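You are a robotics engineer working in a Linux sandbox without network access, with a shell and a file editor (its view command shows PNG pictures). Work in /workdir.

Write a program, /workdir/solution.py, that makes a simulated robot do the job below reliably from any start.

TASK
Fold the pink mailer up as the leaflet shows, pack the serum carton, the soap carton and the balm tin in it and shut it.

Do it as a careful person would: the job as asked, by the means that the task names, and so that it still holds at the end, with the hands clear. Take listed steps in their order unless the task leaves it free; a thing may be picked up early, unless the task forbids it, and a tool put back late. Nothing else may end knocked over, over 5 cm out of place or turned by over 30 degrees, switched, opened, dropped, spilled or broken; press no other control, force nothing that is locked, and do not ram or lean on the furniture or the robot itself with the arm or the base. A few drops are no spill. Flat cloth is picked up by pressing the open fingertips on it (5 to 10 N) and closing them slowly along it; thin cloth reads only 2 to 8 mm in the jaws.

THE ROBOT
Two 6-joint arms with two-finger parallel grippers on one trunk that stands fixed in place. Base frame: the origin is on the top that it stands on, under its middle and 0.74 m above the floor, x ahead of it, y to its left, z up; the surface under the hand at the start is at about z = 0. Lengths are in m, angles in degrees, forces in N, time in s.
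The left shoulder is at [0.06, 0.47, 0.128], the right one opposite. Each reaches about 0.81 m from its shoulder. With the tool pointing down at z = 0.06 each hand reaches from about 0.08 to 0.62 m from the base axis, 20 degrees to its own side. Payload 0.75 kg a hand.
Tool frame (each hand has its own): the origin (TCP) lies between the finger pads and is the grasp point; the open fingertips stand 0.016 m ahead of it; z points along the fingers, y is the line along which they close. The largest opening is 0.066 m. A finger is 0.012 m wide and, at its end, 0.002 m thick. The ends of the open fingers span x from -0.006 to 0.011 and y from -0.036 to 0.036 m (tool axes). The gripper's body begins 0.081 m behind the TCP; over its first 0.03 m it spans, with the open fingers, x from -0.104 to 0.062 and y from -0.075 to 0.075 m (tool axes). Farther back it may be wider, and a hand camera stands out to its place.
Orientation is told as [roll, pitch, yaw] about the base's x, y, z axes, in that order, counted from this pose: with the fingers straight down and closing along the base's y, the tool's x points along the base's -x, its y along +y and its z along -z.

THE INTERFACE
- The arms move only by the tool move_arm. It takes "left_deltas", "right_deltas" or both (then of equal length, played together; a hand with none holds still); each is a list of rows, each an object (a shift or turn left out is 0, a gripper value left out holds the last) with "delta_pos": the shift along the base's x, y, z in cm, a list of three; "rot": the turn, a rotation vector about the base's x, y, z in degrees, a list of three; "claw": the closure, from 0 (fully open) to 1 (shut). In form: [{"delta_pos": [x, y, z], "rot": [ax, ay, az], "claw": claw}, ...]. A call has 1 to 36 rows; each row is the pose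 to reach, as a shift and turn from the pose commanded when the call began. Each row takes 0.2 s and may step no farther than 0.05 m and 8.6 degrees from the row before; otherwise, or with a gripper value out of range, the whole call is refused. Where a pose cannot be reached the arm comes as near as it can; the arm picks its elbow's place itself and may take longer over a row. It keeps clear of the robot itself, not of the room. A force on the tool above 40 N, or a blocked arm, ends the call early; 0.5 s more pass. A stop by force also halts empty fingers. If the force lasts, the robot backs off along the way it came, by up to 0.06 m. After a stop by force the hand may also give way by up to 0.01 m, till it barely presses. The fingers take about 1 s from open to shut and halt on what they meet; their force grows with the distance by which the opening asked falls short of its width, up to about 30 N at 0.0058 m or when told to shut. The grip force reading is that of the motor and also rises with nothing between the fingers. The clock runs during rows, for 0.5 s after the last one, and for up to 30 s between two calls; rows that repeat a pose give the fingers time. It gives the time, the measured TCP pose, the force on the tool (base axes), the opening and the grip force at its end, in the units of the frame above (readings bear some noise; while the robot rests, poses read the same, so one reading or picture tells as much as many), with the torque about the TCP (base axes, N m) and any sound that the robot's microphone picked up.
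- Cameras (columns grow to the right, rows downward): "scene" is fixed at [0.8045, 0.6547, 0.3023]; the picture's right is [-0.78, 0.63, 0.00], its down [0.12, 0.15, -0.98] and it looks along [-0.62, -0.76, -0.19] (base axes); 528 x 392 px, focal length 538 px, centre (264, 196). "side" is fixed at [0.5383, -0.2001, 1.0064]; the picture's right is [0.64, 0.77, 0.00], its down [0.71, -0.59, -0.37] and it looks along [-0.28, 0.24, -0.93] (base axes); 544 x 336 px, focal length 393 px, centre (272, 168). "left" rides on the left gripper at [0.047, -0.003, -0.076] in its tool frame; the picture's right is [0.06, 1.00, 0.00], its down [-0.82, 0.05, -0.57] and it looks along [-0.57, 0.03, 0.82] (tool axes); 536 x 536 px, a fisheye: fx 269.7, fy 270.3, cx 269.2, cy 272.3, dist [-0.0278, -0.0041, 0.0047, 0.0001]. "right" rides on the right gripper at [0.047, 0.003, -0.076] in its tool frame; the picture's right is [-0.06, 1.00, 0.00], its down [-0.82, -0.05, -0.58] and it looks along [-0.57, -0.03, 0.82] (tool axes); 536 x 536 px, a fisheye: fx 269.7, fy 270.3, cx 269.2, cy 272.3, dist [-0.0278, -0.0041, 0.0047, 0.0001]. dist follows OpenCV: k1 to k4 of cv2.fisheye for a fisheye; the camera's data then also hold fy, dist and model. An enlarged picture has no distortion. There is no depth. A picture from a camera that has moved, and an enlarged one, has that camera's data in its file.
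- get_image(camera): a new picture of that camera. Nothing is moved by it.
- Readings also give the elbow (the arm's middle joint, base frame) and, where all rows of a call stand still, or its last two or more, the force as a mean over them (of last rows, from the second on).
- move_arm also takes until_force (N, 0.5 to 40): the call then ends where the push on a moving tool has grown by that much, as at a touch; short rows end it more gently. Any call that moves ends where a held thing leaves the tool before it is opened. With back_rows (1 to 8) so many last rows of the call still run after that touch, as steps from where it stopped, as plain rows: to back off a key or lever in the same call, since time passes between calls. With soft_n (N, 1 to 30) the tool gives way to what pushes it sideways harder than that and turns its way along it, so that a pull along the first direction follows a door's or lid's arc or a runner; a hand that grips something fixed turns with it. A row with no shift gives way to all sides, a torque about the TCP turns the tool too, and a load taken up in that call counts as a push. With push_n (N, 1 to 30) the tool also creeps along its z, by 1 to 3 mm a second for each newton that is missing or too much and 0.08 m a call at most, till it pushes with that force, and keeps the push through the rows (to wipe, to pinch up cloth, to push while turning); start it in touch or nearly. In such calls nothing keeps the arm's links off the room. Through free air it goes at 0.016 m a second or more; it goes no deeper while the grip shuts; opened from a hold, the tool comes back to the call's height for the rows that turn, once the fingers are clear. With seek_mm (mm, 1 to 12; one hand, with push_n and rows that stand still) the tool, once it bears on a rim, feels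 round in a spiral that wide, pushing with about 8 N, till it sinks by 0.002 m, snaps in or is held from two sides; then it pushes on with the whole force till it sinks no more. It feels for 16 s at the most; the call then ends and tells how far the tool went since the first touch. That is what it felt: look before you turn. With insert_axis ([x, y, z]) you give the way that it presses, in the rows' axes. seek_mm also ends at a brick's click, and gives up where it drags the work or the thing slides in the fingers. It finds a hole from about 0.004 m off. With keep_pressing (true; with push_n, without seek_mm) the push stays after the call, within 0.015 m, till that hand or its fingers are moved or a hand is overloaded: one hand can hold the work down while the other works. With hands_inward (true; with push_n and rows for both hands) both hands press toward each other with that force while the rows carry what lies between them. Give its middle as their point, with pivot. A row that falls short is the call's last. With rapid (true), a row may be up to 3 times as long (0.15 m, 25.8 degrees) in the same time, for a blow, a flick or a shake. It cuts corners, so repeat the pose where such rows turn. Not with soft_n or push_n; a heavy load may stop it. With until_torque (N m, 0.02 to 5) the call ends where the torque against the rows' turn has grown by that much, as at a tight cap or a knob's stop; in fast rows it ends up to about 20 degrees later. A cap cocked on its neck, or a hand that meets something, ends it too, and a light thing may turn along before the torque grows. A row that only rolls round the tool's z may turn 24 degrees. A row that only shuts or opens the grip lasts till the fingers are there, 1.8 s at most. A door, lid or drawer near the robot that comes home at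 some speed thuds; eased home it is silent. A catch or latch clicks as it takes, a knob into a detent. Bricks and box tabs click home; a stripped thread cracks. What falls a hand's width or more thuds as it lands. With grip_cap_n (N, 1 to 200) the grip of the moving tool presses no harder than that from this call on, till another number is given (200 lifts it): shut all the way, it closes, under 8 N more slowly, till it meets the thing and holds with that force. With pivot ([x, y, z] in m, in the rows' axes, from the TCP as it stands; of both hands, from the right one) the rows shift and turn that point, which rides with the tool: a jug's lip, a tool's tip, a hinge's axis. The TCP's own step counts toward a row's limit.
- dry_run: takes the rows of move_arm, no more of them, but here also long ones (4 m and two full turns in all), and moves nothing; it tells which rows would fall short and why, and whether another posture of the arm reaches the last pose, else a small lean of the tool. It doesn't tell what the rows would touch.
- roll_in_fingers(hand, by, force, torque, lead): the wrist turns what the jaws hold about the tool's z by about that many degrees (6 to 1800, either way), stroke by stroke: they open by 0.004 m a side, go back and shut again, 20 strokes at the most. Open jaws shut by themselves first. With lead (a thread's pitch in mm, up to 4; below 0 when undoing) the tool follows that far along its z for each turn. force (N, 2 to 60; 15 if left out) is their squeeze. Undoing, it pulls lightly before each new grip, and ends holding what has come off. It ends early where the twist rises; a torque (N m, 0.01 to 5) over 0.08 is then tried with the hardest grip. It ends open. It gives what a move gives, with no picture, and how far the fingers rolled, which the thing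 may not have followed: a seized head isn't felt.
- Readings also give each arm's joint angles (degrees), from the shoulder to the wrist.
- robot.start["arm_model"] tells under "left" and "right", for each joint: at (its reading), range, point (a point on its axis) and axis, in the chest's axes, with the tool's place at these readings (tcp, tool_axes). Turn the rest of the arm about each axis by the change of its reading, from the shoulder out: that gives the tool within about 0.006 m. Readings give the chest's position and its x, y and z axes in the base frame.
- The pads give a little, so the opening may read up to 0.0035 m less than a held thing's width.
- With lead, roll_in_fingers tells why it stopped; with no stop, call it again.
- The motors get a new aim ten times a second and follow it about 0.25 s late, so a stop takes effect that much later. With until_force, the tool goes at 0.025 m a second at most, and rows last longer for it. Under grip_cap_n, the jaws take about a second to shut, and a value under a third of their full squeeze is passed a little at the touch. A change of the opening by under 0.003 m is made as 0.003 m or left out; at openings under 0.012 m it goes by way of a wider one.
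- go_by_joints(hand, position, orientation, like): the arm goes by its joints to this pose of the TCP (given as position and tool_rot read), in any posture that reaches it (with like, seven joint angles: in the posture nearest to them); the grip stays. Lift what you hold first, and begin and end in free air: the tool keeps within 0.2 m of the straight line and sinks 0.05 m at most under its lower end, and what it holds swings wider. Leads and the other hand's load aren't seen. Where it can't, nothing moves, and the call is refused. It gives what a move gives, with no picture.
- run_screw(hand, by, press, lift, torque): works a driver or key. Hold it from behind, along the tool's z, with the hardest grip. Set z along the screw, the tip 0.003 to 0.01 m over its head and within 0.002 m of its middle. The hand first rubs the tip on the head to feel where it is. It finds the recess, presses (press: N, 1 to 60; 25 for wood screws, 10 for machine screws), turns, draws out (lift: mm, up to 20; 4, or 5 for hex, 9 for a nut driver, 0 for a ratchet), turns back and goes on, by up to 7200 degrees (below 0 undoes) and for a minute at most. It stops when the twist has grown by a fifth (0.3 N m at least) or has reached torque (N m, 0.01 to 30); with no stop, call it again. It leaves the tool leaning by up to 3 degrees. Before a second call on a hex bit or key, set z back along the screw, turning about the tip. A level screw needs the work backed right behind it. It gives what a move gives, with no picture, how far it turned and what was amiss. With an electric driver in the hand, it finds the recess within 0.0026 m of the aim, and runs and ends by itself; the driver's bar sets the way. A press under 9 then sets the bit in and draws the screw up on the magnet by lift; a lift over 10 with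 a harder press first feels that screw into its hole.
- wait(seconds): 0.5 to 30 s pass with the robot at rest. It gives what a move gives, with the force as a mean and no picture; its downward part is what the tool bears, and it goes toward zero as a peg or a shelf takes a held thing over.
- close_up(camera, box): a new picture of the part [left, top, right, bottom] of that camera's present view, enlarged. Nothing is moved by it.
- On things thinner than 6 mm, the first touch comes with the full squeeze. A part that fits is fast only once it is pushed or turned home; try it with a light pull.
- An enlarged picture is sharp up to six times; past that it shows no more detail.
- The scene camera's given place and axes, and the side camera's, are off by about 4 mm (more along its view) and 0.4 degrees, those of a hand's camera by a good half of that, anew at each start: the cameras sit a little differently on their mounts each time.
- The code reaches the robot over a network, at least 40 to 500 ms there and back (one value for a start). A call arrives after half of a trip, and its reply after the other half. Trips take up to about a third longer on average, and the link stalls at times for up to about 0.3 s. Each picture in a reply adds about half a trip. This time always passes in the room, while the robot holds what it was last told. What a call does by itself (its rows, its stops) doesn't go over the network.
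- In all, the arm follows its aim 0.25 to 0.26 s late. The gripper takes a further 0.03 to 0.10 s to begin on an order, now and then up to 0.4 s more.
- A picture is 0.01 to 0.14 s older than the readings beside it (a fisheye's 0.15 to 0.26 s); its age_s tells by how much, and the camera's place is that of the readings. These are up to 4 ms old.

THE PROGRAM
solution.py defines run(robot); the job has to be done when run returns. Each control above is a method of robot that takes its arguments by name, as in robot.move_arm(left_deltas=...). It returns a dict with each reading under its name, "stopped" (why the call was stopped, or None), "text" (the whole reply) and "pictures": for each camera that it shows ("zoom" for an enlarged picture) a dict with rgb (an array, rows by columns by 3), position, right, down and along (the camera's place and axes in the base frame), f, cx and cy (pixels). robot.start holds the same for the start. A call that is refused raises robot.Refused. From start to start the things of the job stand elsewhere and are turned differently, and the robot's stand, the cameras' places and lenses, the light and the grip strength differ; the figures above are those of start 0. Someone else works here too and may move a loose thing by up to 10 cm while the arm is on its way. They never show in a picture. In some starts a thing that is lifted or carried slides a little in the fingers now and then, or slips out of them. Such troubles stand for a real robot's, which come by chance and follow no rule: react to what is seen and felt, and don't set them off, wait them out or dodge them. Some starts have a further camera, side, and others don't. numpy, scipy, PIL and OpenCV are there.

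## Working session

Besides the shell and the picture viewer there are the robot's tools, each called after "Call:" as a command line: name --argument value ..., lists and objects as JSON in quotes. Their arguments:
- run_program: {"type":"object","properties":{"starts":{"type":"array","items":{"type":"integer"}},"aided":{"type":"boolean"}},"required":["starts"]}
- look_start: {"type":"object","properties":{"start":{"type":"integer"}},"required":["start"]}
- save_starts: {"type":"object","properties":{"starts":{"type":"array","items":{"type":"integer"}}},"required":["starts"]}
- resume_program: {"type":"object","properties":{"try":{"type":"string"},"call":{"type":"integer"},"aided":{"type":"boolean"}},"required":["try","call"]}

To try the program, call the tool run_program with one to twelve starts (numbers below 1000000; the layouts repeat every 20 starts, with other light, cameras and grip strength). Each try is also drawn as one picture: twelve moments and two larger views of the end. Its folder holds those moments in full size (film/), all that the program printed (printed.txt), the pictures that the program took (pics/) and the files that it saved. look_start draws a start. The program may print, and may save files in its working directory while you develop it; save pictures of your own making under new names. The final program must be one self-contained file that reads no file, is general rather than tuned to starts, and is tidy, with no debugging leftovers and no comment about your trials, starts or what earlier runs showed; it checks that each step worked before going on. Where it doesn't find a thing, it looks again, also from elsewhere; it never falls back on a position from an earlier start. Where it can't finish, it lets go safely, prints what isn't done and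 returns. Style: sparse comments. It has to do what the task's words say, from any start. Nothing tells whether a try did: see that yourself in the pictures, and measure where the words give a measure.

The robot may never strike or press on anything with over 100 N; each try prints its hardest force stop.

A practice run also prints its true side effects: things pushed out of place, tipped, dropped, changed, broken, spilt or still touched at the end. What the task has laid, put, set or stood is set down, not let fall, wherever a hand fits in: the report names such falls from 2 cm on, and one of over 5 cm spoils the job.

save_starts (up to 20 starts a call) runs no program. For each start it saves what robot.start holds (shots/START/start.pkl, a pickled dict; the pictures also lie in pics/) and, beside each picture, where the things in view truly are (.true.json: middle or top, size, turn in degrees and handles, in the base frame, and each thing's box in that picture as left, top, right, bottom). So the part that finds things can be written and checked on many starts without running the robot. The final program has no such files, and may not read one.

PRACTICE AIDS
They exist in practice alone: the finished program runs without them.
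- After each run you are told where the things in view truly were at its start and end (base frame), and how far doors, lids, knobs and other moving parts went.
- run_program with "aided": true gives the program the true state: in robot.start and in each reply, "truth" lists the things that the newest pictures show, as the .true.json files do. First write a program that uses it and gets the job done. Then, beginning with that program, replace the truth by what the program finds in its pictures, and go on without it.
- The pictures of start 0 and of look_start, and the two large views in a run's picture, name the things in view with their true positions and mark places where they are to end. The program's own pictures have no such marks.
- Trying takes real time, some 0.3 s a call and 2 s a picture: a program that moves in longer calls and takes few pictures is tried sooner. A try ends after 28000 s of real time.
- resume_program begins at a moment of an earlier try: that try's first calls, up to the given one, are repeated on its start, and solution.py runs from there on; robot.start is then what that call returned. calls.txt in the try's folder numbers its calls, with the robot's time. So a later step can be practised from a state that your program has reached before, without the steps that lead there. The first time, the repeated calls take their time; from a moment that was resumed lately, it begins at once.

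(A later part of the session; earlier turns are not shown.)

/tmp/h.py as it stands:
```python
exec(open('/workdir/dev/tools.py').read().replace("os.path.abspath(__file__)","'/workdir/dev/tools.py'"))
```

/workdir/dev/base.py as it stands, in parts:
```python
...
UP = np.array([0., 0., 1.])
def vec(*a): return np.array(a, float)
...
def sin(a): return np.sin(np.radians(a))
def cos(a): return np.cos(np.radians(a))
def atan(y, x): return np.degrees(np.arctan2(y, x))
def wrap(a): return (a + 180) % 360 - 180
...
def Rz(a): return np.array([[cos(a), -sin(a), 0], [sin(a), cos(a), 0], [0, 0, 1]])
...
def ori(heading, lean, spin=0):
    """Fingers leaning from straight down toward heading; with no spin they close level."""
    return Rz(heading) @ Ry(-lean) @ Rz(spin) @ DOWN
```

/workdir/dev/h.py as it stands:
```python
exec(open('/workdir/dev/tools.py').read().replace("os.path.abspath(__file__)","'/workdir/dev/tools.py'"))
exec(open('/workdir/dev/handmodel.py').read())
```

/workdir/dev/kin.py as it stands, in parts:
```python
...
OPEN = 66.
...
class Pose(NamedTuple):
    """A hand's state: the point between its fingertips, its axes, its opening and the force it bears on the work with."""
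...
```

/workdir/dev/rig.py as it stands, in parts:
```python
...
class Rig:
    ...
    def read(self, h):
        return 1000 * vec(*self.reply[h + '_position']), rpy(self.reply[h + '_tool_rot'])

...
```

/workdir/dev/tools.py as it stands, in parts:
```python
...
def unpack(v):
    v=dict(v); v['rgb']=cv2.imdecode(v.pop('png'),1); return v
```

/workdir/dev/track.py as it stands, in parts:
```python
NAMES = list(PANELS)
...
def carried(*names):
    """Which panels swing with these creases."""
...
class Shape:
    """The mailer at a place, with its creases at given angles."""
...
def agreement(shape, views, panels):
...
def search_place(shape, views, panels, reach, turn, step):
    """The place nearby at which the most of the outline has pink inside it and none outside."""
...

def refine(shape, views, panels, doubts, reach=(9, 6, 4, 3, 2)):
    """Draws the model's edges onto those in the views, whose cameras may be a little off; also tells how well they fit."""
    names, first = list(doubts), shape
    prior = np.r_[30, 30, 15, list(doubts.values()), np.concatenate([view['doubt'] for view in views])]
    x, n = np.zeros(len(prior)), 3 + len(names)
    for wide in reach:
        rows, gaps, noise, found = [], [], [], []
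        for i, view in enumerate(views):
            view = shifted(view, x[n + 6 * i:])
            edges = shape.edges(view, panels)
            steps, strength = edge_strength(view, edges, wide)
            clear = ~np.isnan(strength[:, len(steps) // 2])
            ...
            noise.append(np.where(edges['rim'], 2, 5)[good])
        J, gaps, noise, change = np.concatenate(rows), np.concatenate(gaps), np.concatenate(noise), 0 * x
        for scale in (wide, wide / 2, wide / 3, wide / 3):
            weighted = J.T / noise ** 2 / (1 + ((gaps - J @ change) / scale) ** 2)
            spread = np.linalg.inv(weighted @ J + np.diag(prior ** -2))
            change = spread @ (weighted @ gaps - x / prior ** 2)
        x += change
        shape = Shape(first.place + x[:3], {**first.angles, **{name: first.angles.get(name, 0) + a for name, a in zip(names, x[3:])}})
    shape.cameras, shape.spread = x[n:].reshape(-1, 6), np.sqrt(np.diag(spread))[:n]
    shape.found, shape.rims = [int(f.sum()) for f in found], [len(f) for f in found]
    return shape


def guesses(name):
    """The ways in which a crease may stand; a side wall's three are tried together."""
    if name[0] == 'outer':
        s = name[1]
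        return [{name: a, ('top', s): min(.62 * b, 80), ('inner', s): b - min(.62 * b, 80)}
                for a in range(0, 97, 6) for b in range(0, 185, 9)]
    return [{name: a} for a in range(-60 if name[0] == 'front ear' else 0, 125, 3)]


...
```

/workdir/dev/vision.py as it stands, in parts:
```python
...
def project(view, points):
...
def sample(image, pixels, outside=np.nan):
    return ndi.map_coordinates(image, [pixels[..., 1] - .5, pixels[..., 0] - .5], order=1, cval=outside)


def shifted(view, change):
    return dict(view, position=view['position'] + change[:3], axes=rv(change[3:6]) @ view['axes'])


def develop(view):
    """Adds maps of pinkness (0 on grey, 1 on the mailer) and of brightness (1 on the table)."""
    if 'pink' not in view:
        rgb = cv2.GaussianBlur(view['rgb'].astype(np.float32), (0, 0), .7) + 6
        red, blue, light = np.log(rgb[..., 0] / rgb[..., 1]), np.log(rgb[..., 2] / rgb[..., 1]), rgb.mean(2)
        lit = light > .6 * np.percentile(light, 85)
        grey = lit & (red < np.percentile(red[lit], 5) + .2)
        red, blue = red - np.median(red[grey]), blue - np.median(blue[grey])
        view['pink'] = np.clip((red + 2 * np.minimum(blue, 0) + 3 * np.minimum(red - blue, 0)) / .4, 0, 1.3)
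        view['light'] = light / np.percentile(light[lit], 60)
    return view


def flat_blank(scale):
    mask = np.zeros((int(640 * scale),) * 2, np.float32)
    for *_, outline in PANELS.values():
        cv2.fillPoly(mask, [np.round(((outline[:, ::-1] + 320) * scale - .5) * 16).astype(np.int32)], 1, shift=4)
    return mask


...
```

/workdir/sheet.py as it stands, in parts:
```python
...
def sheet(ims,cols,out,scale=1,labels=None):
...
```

View /workdir/v/a.png

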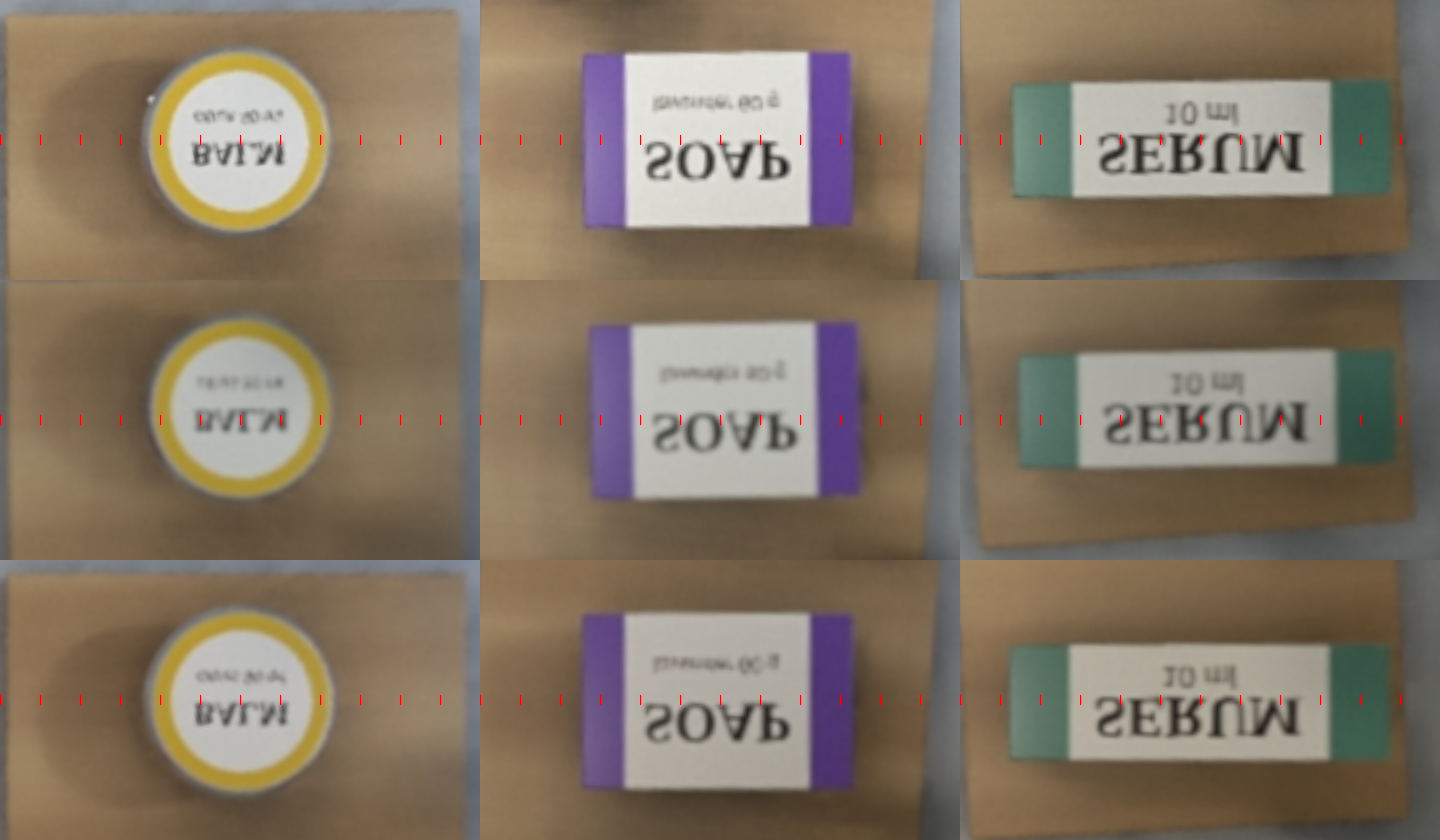

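View /workdir/v/b.png

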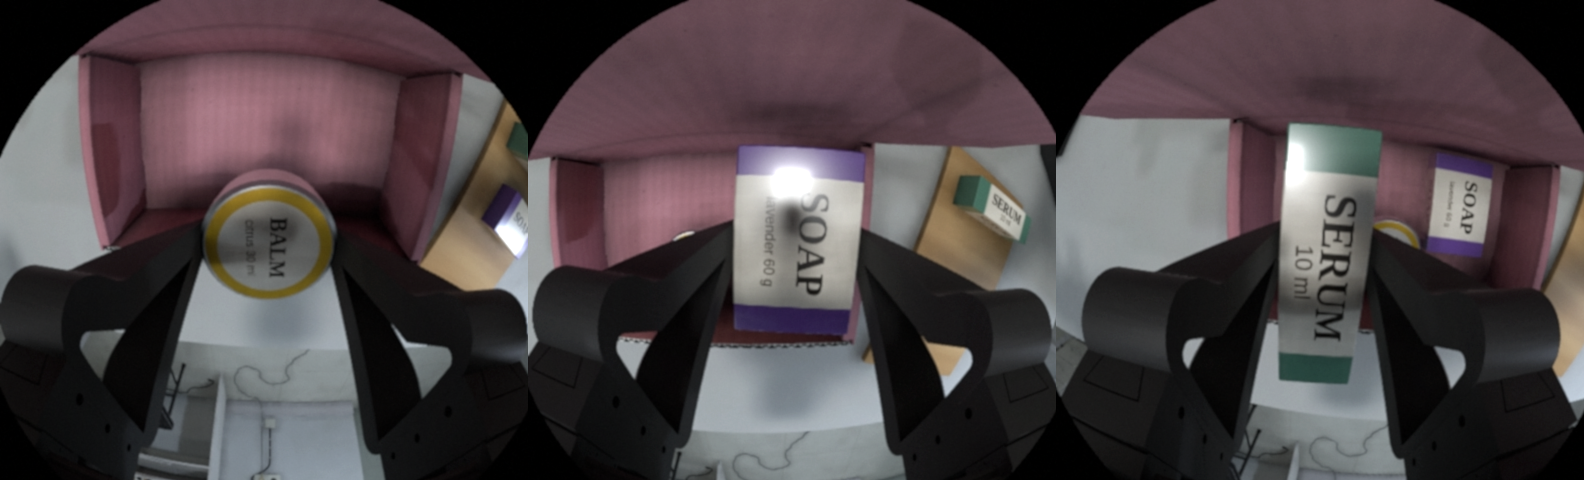

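```bash
cd /workdir; cp -r dev /tmp/dev_bak_065; python3 - <<'E'
s=open('dev/vision.py').read()
old=s[s.index("def develop(view):"):s.index("def flat_blank")]
new='''def develop(view):
    """Adds maps of brightness (1 on the table), of tint, and of pinkness (0 on grey, 1 on the mailer)."""
    if 'pink' not in view:
        rgb = cv2.GaussianBlur(view['rgb'].astype(np.float32), (0, 0), .7) + 6
        red, blue, light = np.log(rgb[..., 0] / rgb[..., 1]), np.log(rgb[..., 2] / rgb[..., 1]), rgb.mean(2)
        lit = light > .6 * np.percentile(light, 85)
        grey = lit & (red < np.percentile(red[lit], 5) + .2)
        red, blue = view['tint'] = red - np.median(red[grey]), blue - np.median(blue[grey])
        view['pink'] = np.clip((red + 2 * np.minimum(blue, 0) + 3 * np.minimum(red - blue, 0)) / .4, 0, 1.3)
        view['light'] = light / np.percentile(light[lit], 60)
    return view


'''
s=s.replace(old,new).rstrip()+'\n'
open('dev/vision.py','w').write(s)

s=open('dev/track.py').read()
s=s.replace("def refine(shape, views, panels, doubts, reach=(9, 6, 4, 3, 2)):","def refine(shape, views, panels, doubts, reach=(9, 6, 4, 3, 2), loose=30):")
s=s.replace("np.r_[30, 30, 15, list","np.r_[loose, loose, loose / 2, list")
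s=s.replace('''    shape.cameras, shape.spread = x[n:].reshape(-1, 6), np.sqrt(np.diag(spread))[:n]
''','''    shape.cameras, shape.fit = x[n:].reshape(-1, 6), sum(map(np.sum, found)) / max(sum(map(len, found)), 80)
''')
s=s[:s.index("def guesses(name):")]+'''def side_wall(s, *angles): return {(name, s): a for name, a in zip(('outer', 'top', 'inner'), angles)}


def guesses(name):
    """The ways in which a crease may stand; a side wall's three are tried together."""
    if name[0] == 'outer':
        return [side_wall(name[1], a, b * .6, b * .4) for a in range(0, 73, 6) for b in range(0, 136, 9)] + [side_wall(name[1], 90, 85, 95)]
    if name == 'lid':
        return [{name: a, 'tuck': 90 if a > 60 else 55} for a in range(0, 91, 3)]
    return [{name: a} for a in range(-60 if name[0] == 'front ear' else 0, 125, 3)]


def shown(angles):
    """All panels but those inside a closed side wall or under the shut lid."""
    hidden = [(ear, s) for s in (1, -1) for ear in ('front ear', 'back ear') if angles.get(('outer', s), 0) > 80]
    if angles.get('lid', 0) > 80:
        hidden += ['tuck'] + [(name, s) for s in (1, -1) for name in ('wing', 'inner')]
    return ~carried(*hidden)


def follow(shape, views, names, reach=12, turn=4, step=3):
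    """Finds the mailer near where it was, then the named creases' angles."""
    def doubts(angles, panels): return {name: 3 for name, a in angles.items() if (a or name in names) and panels[NAMES.index(name)]}
    steady = shown(shape.angles) & ~carried(*names)
    place = search_place(shape, views, steady, reach, turn, step)
    shape = refine(Shape(place, shape.angles), views, steady, doubts(shape.angles, steady))
    aligned, angles = [shifted(view, change) for view, change in zip(views, shape.cameras)], shape.angles
    for i, name in enumerate(names):
        panels = carried(name) & ~carried(*names[i + 1:])
        angles = max(({**angles, **guess} for guess in guesses(name)),
                     key=lambda guess: agreement(Shape(shape.place, guess), aligned, panels & shown(guess)))
    return refine(Shape(shape.place, angles), views, shown(angles), doubts(angles, shown(angles)), (5, 4, 3, 2))
'''
s=s.replace("    shape.found, shape.rims = [int(f.sum()) for f in found], [len(f) for f in found]\n","    shape.found, shape.rims = [int(f.sum()) for f in found], [len(f) for f in found]  # dev\n")
open('dev/track.py','w').write(s)

open('dev/items.py','w').write('''

# ---------------------------------------------------------------- the things to pack

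BOARD = 9.


class Item(NamedTuple):
    name: str
    size: np.ndarray
    ink: callable   # how much a tint is that of its print
    spot: tuple     # its place in the box
    lean: float     # the hand leans away from the lid and tilts away from the side wall
    tilt: float
    off: float      # where it is gripped along its length

    @property
    def round(self): return self.size[0] == self.size[1]

    @property
    def grip(self): return Pose(vec(self.off, 0, 9), ori(180, self.lean, 180), min(self.size[1] + 26, OPEN))

    def skin(self):
        """Points on its printed faces: place, normal, and whether inked or white."""
        a, b, high = self.size / [2, 2, 1]
        if self.round:
            rows = [(r * cos(t), r * sin(t), high, 0, 0, 1, r > 18) for r in (10, 17, 19, 21) for t in range(0, 360, 15)]
        else:
            xs = [s * x for s in (1, -1) for x in (.25 * a, .68 * a - 1, .68 * a + 1, a - 1)]
            ys, zs = np.linspace(1 - b, b - 1, 4), (2, high - 2)
            rows = [(x, y, high, 0, 0, 1, abs(x) > .68 * a) for x in xs for y in ys]
            rows += [(x, s * b, z, 0, s, 0, abs(x) > .68 * a) for s in (1, -1) for x in xs for z in zs]
            rows += [(s * a, y, z, s, 0, 0, True) for s in (1, -1) for y in ys for z in zs]
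        rows = vec(*rows)
        return rows[:, :3], rows[:, 3:6], rows[:, 6] > 0


ITEMS = (Item('balm tin', vec(48, 48, 22), lambda red, blue: (-blue - 2 * abs(red)) / .35, (22, -5), 0, 0, 0),
         Item('soap carton', vec(68, 44, 22), lambda red, blue: np.minimum(blue - .6 * red, 2 * red) / .28, (-19, 45), 19, 7, 0),
         Item('serum carton', vec(96, 29, 29), lambda red, blue: (-red - .04 - np.maximum(blue, 0)) / .17, (-2, -53), 15, -7, -8))


class Finder:
    """Rates poses of an item by how well its print and white label fall on those colours in a view."""

    def __init__(self, item, view):
        red, blue = develop(view)['tint']
        self.item, self.view, self.skin = item, view, item.skin()
        self.ink = item.ink(red, blue).clip(0, 1) * (view['light'] > .16)
        self.white = (1.4 - np.hypot(red, blue) / .22).clip(0, 1) * (view['light'] / .5).clip(.3, 1)

    def rate(self, P, R):
        points, normals, inked = self.skin
        points = P[:, None] + points @ R.mT
        sight, at = self.view['position'] - points, project(self.view, points)
        weight = ((normals @ R.mT * sight).sum(-1) / np.linalg.norm(sight, axis=-1) - .1).clip(1e-6, .6)
        ink, white = (np.average(sample(image, at[:, part], 0), 1, weight[:, part]) for image, part in ((self.ink, inked), (self.white, ~inked)))
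        return np.sqrt(ink * white)

    def climb(self, p, R, free):
        """Improves a pose by the free ones of its own shifts x, y, z and turns about them; gives its rating first."""
        moves = np.stack(np.meshgrid(*[(0, 1, -1) if f else (0,) for f in free]), -1).reshape(-1, 6)
        for step in (4, 4, 2, 2, 2, 2, 1, 1, 1, 1, .5, .5, .5, .25, .25):
            P, turns = p + step * moves[:, :3] @ R.T, R @ Rotation.from_rotvec(step * moves[:, 3:], degrees=True).as_matrix()
            rating = self.rate(P, turns)
            p, R = P[rating.argmax()], turns[rating.argmax()]
        return rating.max(), p, R

    def search(self, base):
        """Its likeliest pose within the left hand's part of the table, lying at about this height."""
        size = self.item.size
        x, y = np.meshgrid(np.arange(100, 480, 2.), np.arange(-180, 460, 2.))
        top = sample(self.ink, project(self.view, np.stack([x, y, 0 * x + base + size[2]], -1)), 0)
        blobs, count = ndi.label(top > .6)
        best = 0, None, None
        for k in np.argsort(-np.bincount(blobs.ravel())[1:])[:4]:
            middle = vec(x[blobs == k + 1].mean(), y[blobs == k + 1].mean(), base)
            arm = 0 if self.item.round else .42 * size[0]
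            shifts = np.stack(np.meshgrid(*[np.arange(-16, 17, 4) if self.item.round else (-8, -4, 0, 4, 8)] * 2, 0), -1).reshape(-1, 3)
            R = np.repeat([Rz(a) for a in range(0, 360 if arm else 1, 6)], len(shifts), 0)
            P = middle + arm * R[:, :, 0] + np.resize(shifts, (len(R), 3))
            i = self.rate(P, R).argmax()
            best = max(best, self.climb(P[i], R[i], (1, 1, 0, 0, 0, arm)), key=lambda found: found[0])
        return best
''')
E
echo "base.py kin.py rig.py model.py vision.py track.py items.py calib.py job.py plan.py devx.py" > dev/LIB
python3 -c "import numpy; print(numpy.__version__)"
cat > dev/e6.py <<'E'
exec(open('/workdir/dev/ev.py').read())
exec(open('/workdir/dev/items.py').read())
for pat in sys.argv[1:]:
    d=dev(pat); print(pat)
    for j,L in enumerate(d['looks']):
        if not(L['step'].startswith('pack') or L['step']=='bring_box') or L['hand']!='left': continue
        v=unpack(L['views'][0]); out=''
        for it in ITEMS:
            t=L['truth'][it.name]; c=1000*vec(*t['centre']); c[2]=1000*t['foot_top_z'][0]; c[:2]+=L['gauge'][:2]
            if c[2]>20: out+=' |%s held'%it.name[:5]; continue
            t0=time.time(); F=Finder(it,v); r,p,R=F.search(c[2])
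            if p is None: out+=' |%s none'%it.name[:5]; continue
            r2,p2,R2=F.climb(p,R,(1,1,1,0,0,not it.round))
            out+=' |%s %.2f %s %.0f z%.1f'%(it.name[:5],r,(p-c)[:2].round(),0 if it.round else wrap(2*(atan(R[1,0],R[0,0])-t['yaw']))/2,p2[2]-c[2])
        print(j,L['step'][5:],L['tag'][0],out,'%.1fs'%(time.time()-t0))
E
python3 dev/e6.py 065_start26 065_start29 063_start7
```

```text
2.3.5
065_start26
26 _box m  |balm  0.50 [ 2. -0.] 0 z-4.5 |soap  0.79 [3. 0.] -0 z-5.8 |serum 0.71 [4. 1.] -3 z-2.0 0.1s
27 balm i  |balm  0.83 [ 3. -1.] 0 z-5.0 |soap  0.72 [4. 0.] -1 z-4.0 |serum 0.73 [0. 2.] -2 z-0.8 0.1s
28 balm m  |balm  held |soap  0.63 [7. 1.] -4 z-16.5 |serum 0.36 [ 44. -33.] -52 z-0.5 0.0s
29 balm m  |balm  none |soap  0.78 [4. 0.] -0 z-3.0 |serum 0.72 [4. 1.] -3 z-1.5 0.1s
30 soap i  |balm  0.23 [-71. 226.] 0 z0.0 |soap  0.78 [2. 0.] -1 z-6.5 |serum 0.51 [-37. -71.] -39 z-0.5 0.1s
31 soap m  |balm  0.15 [-73. 181.] 0 z0.0 |soap  held |serum 0.71 [6. 3.] -1 z-22.0 0.1s
32 soap m  |balm  0.39 [0. 1.] 0 z-13.5 |soap  0.66 [ 1. -9.] -1 z-3.2 |serum 0.71 [4. 1.] -3 z-14.5 0.1s
33 serum i  |balm  none |soap  0.11 [ 21. -21.] 59 z-0.5 |serum 0.66 [4. 0.] -2 z-12.0 0.1s
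34 serum m  |balm  0.32 [ 2. -2.] 0 z-0.5 |soap  0.82 [2. 0.] -1 z0.0 |serum held 0.1s
35 serum m  |balm  0.48 [-0.  1.] 0 z-8.0 |soap  0.67 [ 1. -9.] -1 z-3.0 |serum 0.55 [2. 1.] 5 z-14.0 0.1s
065_start29
26 _box m  |balm  0.24 [-150.   76.] 0 z0.0 |soap  0.83 [-1. -1.] 0 z-2.0 |serum 0.68 [-0. -1.] 2 z-8.0 0.1s
27 balm i  |balm  0.88 [-0.  0.] 0 z-3.5 |soap  0.80 [ 0. -1.] 0 z-2.2 |serum 0.71 [-6. -1.] 1 z0.0 0.1s
28 balm m  |balm  0.16 [-141. -119.] 0 z0.2 |soap  0.65 [12. -4.] -24 z-12.8 |serum 0.41 [ 44. -21.] -56 z0.5 0.0s
29 balm m  |balm  0.24 [-151.   38.] 0 z0.0 |soap  0.83 [-0. -1.] 0 z-4.2 |serum 0.69 [-0. -1.] -2 z-1.5 0.1s
30 soap i  |balm  0.43 [-1. -0.] 0 z0.0 |soap  0.87 [-0. -1.] 0 z-2.0 |serum 0.51 [-44. -29.] 83 z-3.2 0.1s
31 soap m  |balm  0.14 [-176.  -85.] 0 z-4.5 |soap  held |serum 0.72 [-0.  3.] 0 z-21.2 0.1s
32 soap m  |balm  none |soap  0.59 [ -0. -11.] 0 z-3.8 |serum 0.68 [-0. -0.] -2 z-12.0 0.1s
33 serum i  |balm  0.53 [-1.  0.] 0 z-0.8 |soap  none |serum 0.76 [-1. -1.] 0 z-2.2 0.1s
34 serum m  |balm  none |soap  0.81 [0. 0.] 1 z0.0 |serum held 0.1s
35 serum m  |balm  none |soap  0.58 [ -0. -12.] 0 z-5.8 |serum 0.54 [ 3. -1.] 1 z-18.8 0.1s
063_start7
32 _box m  |balm  0.16 [12. 36.] 0 z-0.8 |soap  0.76 [-2.  0.] 2 z-4.0 |serum 0.72 [-3.  0.] -0 z-4.2 0.1s
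33 balm i  |balm  0.85 [-3.  0.] 0 z-5.0 |soap  0.87 [-2. -0.] 0 z-2.2 |serum 0.73 [-7. -2.] 2 z-0.5 0.1s
34 balm m  |balm  held |soap  0.58 [-0.  2.] 2 z-14.2 |serum 0.52 [41. -2.] -66 z-5.0 0.0s
35 balm m  |balm  0.43 [-2.  2.] 0 z-12.0 |soap  0.77 [-2. -0.] 1 z-3.5 |serum 0.71 [-2. -0.] 0 z-8.5 0.1s
36 soap i  |balm  0.26 [-32. 179.] 0 z0.2 |soap  0.84 [-3. -1.] 1 z-3.5 |serum 0.52 [-31. -45.] 87 z0.0 0.1s
37 soap m  |balm  0.18 [-3.  5.] 0 z0.5 |soap  held |serum 0.73 [-2.  0.] -0 z-14.0 0.1s
38 soap m  |balm  0.43 [-2.  2.] 0 z-15.5 |soap  0.71 [ -1. -10.] 0 z-0.5 |serum 0.71 [-3.  0.] -0 z-3.2 0.1s
39 serum i  |balm  none |soap  0.66 [-2. -5.] 1 z0.0 |serum 0.77 [-2. -0.] 0 z-2.5 0.1s
40 serum m  |balm  0.33 [-0. -1.] 0 z0.2 |soap  0.84 [-1.  0.] 0 z0.0 |serum held 0.1s
41 serum m  |balm  0.49 [-2.  1.] 0 z-13.5 |soap  0.71 [ -1. -10.] -1 z-1.5 |serum 0.56 [1. 1.] 6 z-0.2 0.1s
```

```bash
cd /workdir; python3 - <<'E'
s=open('dev/items.py').read()
a=s.index("    def skin(self):"); b=s.index("ITEMS = (")
s=s[:a]+'''    def skin(self):
        """Points on its print (0), on its label (1) and just outside its print (2), each with the way it shows."""
        a, b, high = self.size / [2, 2, 1]
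        if self.round:
            rows = [(r * cos(t), r * sin(t), high, *UP, kind) for t in range(0, 360, 15)
                    for r, kind in ((10, 1), (17, 1), (19, 0), (21, 0), (23.2, 2))]
        else:
            rows = []
            for s in (1, -1):
                for x, kind in ((.25 * a, 1), (.68 * a - 1, 1), (.68 * a + 1, 0), (a - 1, 0)):
                    rows += [(s * x, y, high, *UP, kind) for y in np.linspace(-1, 1, 4) * (b - 1 - 2 * kind)]
                    rows += [(s * x, t * b, z, 0, t, 0, kind) for t in (1, -1) for z in (1 + 2 * kind, high - 4)]
                for z, out in ((0, 1), (high, -1)):
                    rows += [(s * x, t * (b + 1), z, 0, t * out, 0, 2) for t in (1, -1) for x in (.76 * a, .92 * a)]
                    rows += [(s * (a + 1), y, z, s * out, 0, 0, 2) for y in (-b / 2, b / 2)]
                rows += [(s * a, y, z, s, 0, 0, 0) for y in (1 - b, b - 1) for z in (1, high - 4)]
        rows = vec(*rows)
        return rows[:, :3], rows[:, 3:6], rows[:, 6]


'''+s[b:]
a=s.index("        points, normals, inked = self.skin"); b=s.index("    def climb")
s=s[:a]+'''        points, normals, kinds = self.skin
        points, normals = P[:, None] + points @ R.swapaxes(1, 2), normals @ R.swapaxes(1, 2)
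        sight, at = self.view['position'] - points, project(self.view, points)
        weight = ((normals * sight).sum(-1) / np.linalg.norm(sight, axis=-1)).clip(1e-6, .4)
        ink, white, spill = (np.average(sample(image, at[:, kinds == k], 0), 1, weight[:, kinds == k])
                             for k, image in enumerate((self.ink, self.white, self.ink)))
        return np.sqrt(ink * white) * (1 - .3 * spill)

'''+s[b:]
s=s.replace("(-blue - 2 * abs(red)) / .35","(.05 - blue - 2 * abs(red)) / .3")
s=s.replace("ndi.label(top > .6)","ndi.label(cv2.dilate(top, np.ones((3, 3))) > .4)")
open('dev/items.py','w').write(s)
E
python3 dev/e6.py 065_start26 065_start29 063_start7
```

```text
065_start26
26 _box m  |balm  0.55 [ 2. -1.] 0 z-3.0 |soap  0.78 [ 5. -1.] -1 z-0.5 |serum 0.72 [2. 1.] -1 z-2.5 0.1s
27 balm i  |balm  0.85 [ 3. -1.] 0 z-4.0 |soap  0.68 [2. 1.] -1 z0.0 |serum 0.70 [0. 2.] -1 z-0.5 0.1s
28 balm m  |balm  held |soap  0.53 [ 2. -3.] 7 z3.0 |serum 0.37 [ 44. -34.] -53 z0.0 0.1s
29 balm m  |balm  0.51 [0. 1.] 0 z-14.2 |soap  0.78 [ 5. -1.] -1 z-1.0 |serum 0.71 [2. 1.] -1 z-2.8 0.1s
30 soap i  |balm  0.35 [-24. 321.] 0 z-1.8 |soap  0.78 [2. 0.] -1 z-4.0 |serum 0.53 [1. 2.] -1 z-6.0 0.1s
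31 soap m  |balm  0.38 [-52. 288.] 0 z-2.0 |soap  held |serum 0.61 [2. 1.] 6 z3.0 0.1s
32 soap m  |balm  0.52 [-0.  2.] 0 z-13.5 |soap  0.66 [ 1. -9.] -1 z-1.8 |serum 0.72 [2. 1.] -0 z-2.5 0.1s
33 serum i  |balm  0.35 [-90. 180.] 0 z4.0 |soap  0.10 [ 53. -12.] -54 z0.0 |serum 0.68 [3. 0.] 0 z-3.0 0.1s
34 serum m  |balm  0.36 [ 2. -2.] 0 z-1.5 |soap  0.70 [2. 7.] -1 z1.5 |serum held 0.1s
35 serum m  |balm  0.60 [-0.  0.] 0 z-6.0 |soap  0.67 [ 1. -9.] -1 z-0.5 |serum 0.52 [1. 1.] 2 z-0.8 0.1s
065_start29
26 _box m  |balm  0.42 [-156.   76.] 0 z0.2 |soap  0.78 [ 2. -1.] 0 z-0.2 |serum 0.72 [-2. -1.] 0 z-1.0 0.1s
27 balm i  |balm  0.89 [-0.  0.] 0 z-3.2 |soap  0.75 [-2. -0.] 0 z0.0 |serum 0.67 [-3. -0.] 0 z-0.2 0.1s
28 balm m  |balm  0.47 [0. 2.] 0 z-1.2 |soap  0.54 [  7. -12.] -1 z0.0 |serum 0.38 [ -8. -90.] -10 z-0.2 0.0s
29 balm m  |balm  0.42 [-153.   40.] 0 z0.0 |soap  0.78 [ 2. -1.] 0 z0.2 |serum 0.72 [-2. -1.] 0 z-1.8 0.1s
30 soap i  |balm  0.43 [-0. -0.] 0 z-0.5 |soap  0.87 [-0. -1.] 0 z-2.5 |serum 0.49 [-5. -0.] -4 z-8.0 0.1s
31 soap m  |balm  0.29 [-151.  -35.] 0 z-9.0 |soap  held |serum 0.65 [-2. -0.] -1 z4.0 0.1s
32 soap m  |balm  0.42 [-147.   39.] 0 z0.0 |soap  0.59 [ -0. -11.] 0 z0.0 |serum 0.71 [-2. -0.] 0 z-1.5 0.1s
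33 serum i  |balm  0.56 [-2.  0.] 0 z-0.5 |soap  none |serum 0.76 [-1. -1.] 0 z-2.0 0.1s
34 serum m  |balm  0.24 [ 35. -12.] 0 z0.0 |soap  0.71 [-0.  7.] 0 z2.2 |serum held 0.1s
35 serum m  |balm  0.25 [ 26. 145.] 0 z0.0 |soap  0.58 [ -0. -11.] 0 z-2.5 |serum 0.53 [-1. -4.] 0 z-18.8 0.1s
063_start7
32 _box m  |balm  0.35 [-176.    8.] 0 z6.0 |soap  0.74 [3. 2.] 0 z-0.5 |serum 0.73 [-3.  0.] -0 z-4.0 0.1s
33 balm i  |balm  0.86 [-3.  0.] 0 z-3.5 |soap  0.79 [-5. -1.] 1 z-0.2 |serum 0.68 [-8. -3.] 2 z-1.2 0.1s
34 balm m  |balm  held |soap  0.51 [ 4. -4.] 2 z1.8 |serum 0.44 [  5. -17.] -6 z-4.5 0.0s
35 balm m  |balm  0.56 [-2.  2.] 0 z-10.0 |soap  0.75 [2. 1.] 0 z-0.5 |serum 0.71 [-3. -0.] 0 z-3.5 0.1s
36 soap i  |balm  0.34 [-32. 180.] 0 z-0.2 |soap  0.84 [-3. -1.] 1 z-3.2 |serum 0.49 [-31. -47.] 90 z0.0 0.1s
37 soap m  |balm  0.35 [-53. 237.] 0 z-3.5 |soap  held |serum 0.65 [0. 1.] 0 z2.2 0.1s
38 soap m  |balm  0.55 [-2.  2.] 0 z-14.0 |soap  0.69 [ -1. -10.] 0 z0.5 |serum 0.71 [-3.  0.] -1 z-3.5 0.1s
39 serum i  |balm  0.37 [-68. 281.] 0 z0.2 |soap  0.62 [-2. -5.] 1 z-0.5 |serum 0.77 [-2. -0.] 0 z-2.8 0.1s
40 serum m  |balm  0.36 [-0. -1.] 0 z-1.0 |soap  0.74 [-1.  2.] -0 z1.0 |serum held 0.1s
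41 serum m  |balm  0.61 [-2.  1.] 0 z-8.0 |soap  0.70 [ -1. -10.] 0 z0.2 |serum 0.54 [-1. -2.] 0 z-15.5 0.1s
```

```bash
cd /workdir; cat > /tmp/e7.py <<'E'
exec(open('/workdir/dev/ev.py').read())
ims=[]
for pat,j in [('065_start29',26),('063_start7',32),('065_start29',27),('065_start26',29)]:
    d=dev(pat); v=unpack(d['looks'][j]['views'][0]); F=Finder(ITEMS[0],v)
    t=d['looks'][j]['truth']['balm tin']; c=1000*vec(*t['centre']); c[2]=1000*t['foot_top_z'][1]; c[:2]+=d['gauge'][:2]
    ang=np.arange(0,360,15); 
    for r in (10,14,17,18,19,20,21,22,23,24,26,30):
        at=project(v,c+r*np.c_[cos(ang),sin(ang),0*ang]); print(r,'%.2f %.2f %.2f'%tuple(np.median(sample(m,at)) for m in (*v['tint'],v['light'])),end=' | ')
    print()
    ims+=[v['rgb'][:400],(255*np.dstack([F.ink,F.ink,F.white])).astype(np.uint8)[:400]]
sheet(ims,4,'/workdir/v/a.png',.8)
E
python3 /tmp/e7.py
```

```text
Traceback (most recent call last):
  File "/tmp/e7.py", line 4, in <module>
    d=dev(pat); v=unpack(d['looks'][j]['views'][0]); F=Finder(ITEMS[0],v)
                                                              ~~~~~^^^
KeyError: 0
```

View /workdir/v/a.png

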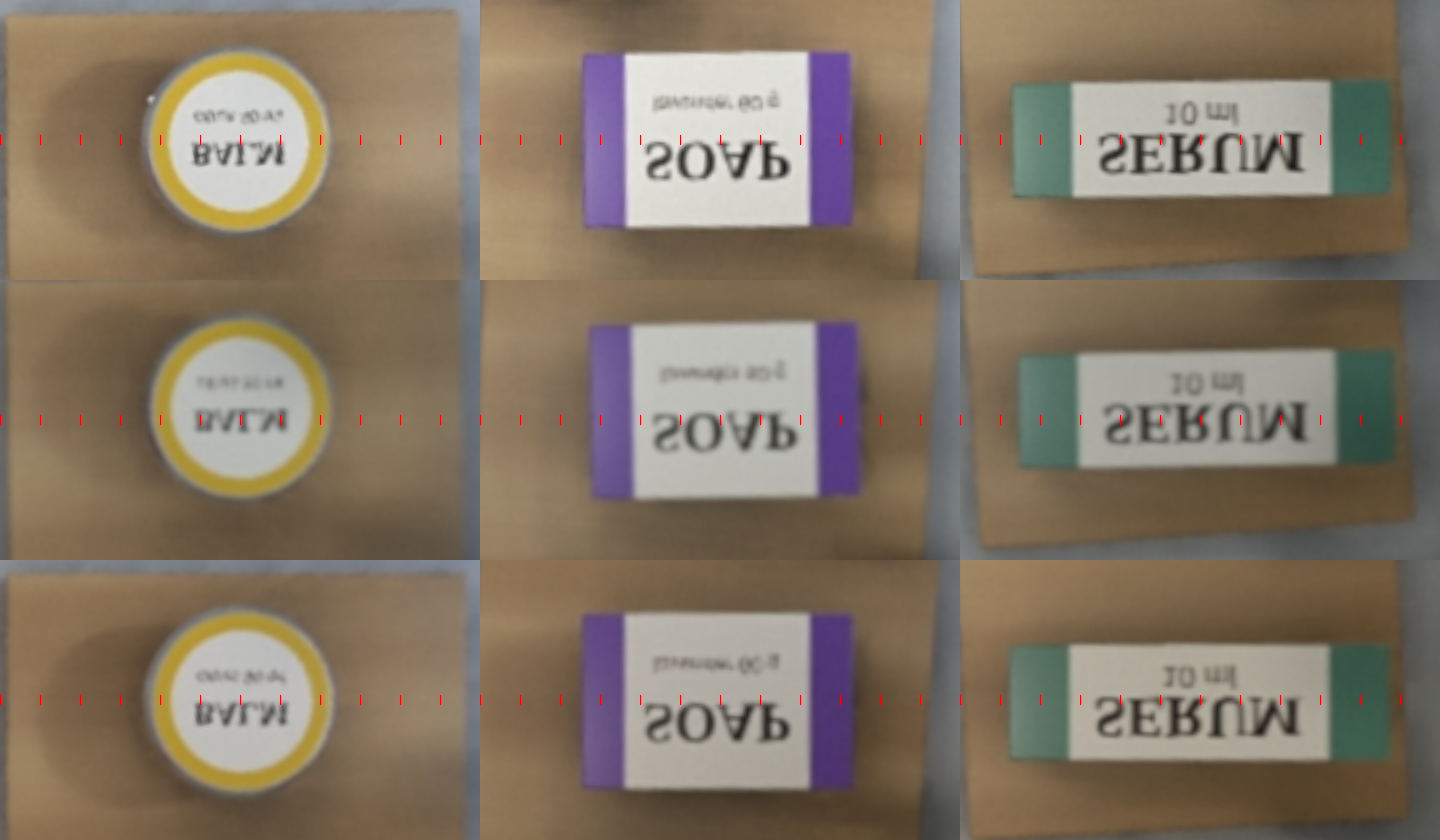

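```bash
cd /workdir; sed -i "1a exec(open('/workdir/dev/items.py').read())" /tmp/e7.py; python3 /tmp/e7.py
```

```text
10 0.02 -0.01 0.28 | 14 0.02 -0.02 0.28 | 17 0.03 -0.01 0.28 | 18 0.02 -0.01 0.28 | 19 0.03 -0.02 0.28 | 20 0.02 -0.01 0.29 | 21 0.02 -0.01 0.29 | 22 0.02 -0.01 0.29 | 23 0.03 -0.01 0.29 | 24 0.03 -0.02 0.30 | 26 0.03 -0.02 0.30 | 30 0.05 -0.05 0.31 | 
10 0.02 0.01 0.24 | 14 0.03 0.00 0.24 | 17 0.01 0.00 0.24 | 18 0.00 0.01 0.25 | 19 0.01 -0.00 0.26 | 20 0.01 -0.01 0.26 | 21 0.02 0.00 0.27 | 22 0.01 -0.00 0.27 | 23 0.02 0.01 0.27 | 24 0.02 0.01 0.27 | 26 0.01 0.01 0.27 | 30 0.01 -0.00 0.27 | 
10 0.03 -0.03 1.34 | 14 0.03 -0.03 1.34 | 17 0.07 -0.15 1.25 | 18 0.13 -0.43 1.06 | 19 0.18 -0.82 0.93 | 20 0.19 -0.94 0.91 | 21 0.16 -0.67 0.94 | 22 0.12 -0.35 0.92 | 23 0.10 -0.15 0.83 | 24 0.13 -0.13 0.70 | 26 0.20 -0.25 0.66 | 30 0.21 -0.27 0.69 | 
10 0.05 -0.05 1.38 | 14 0.06 -0.06 1.40 | 17 0.12 -0.26 1.23 | 18 0.15 -0.39 1.13 | 19 0.17 -0.42 1.06 | 20 0.19 -0.42 1.03 | 21 0.19 -0.42 0.99 | 22 0.20 -0.28 0.95 | 23 0.23 -0.17 0.90 | 24 0.28 -0.07 0.86 | 26 0.34 0.04 0.75 | 30 0.36 0.06 0.73 | 
```

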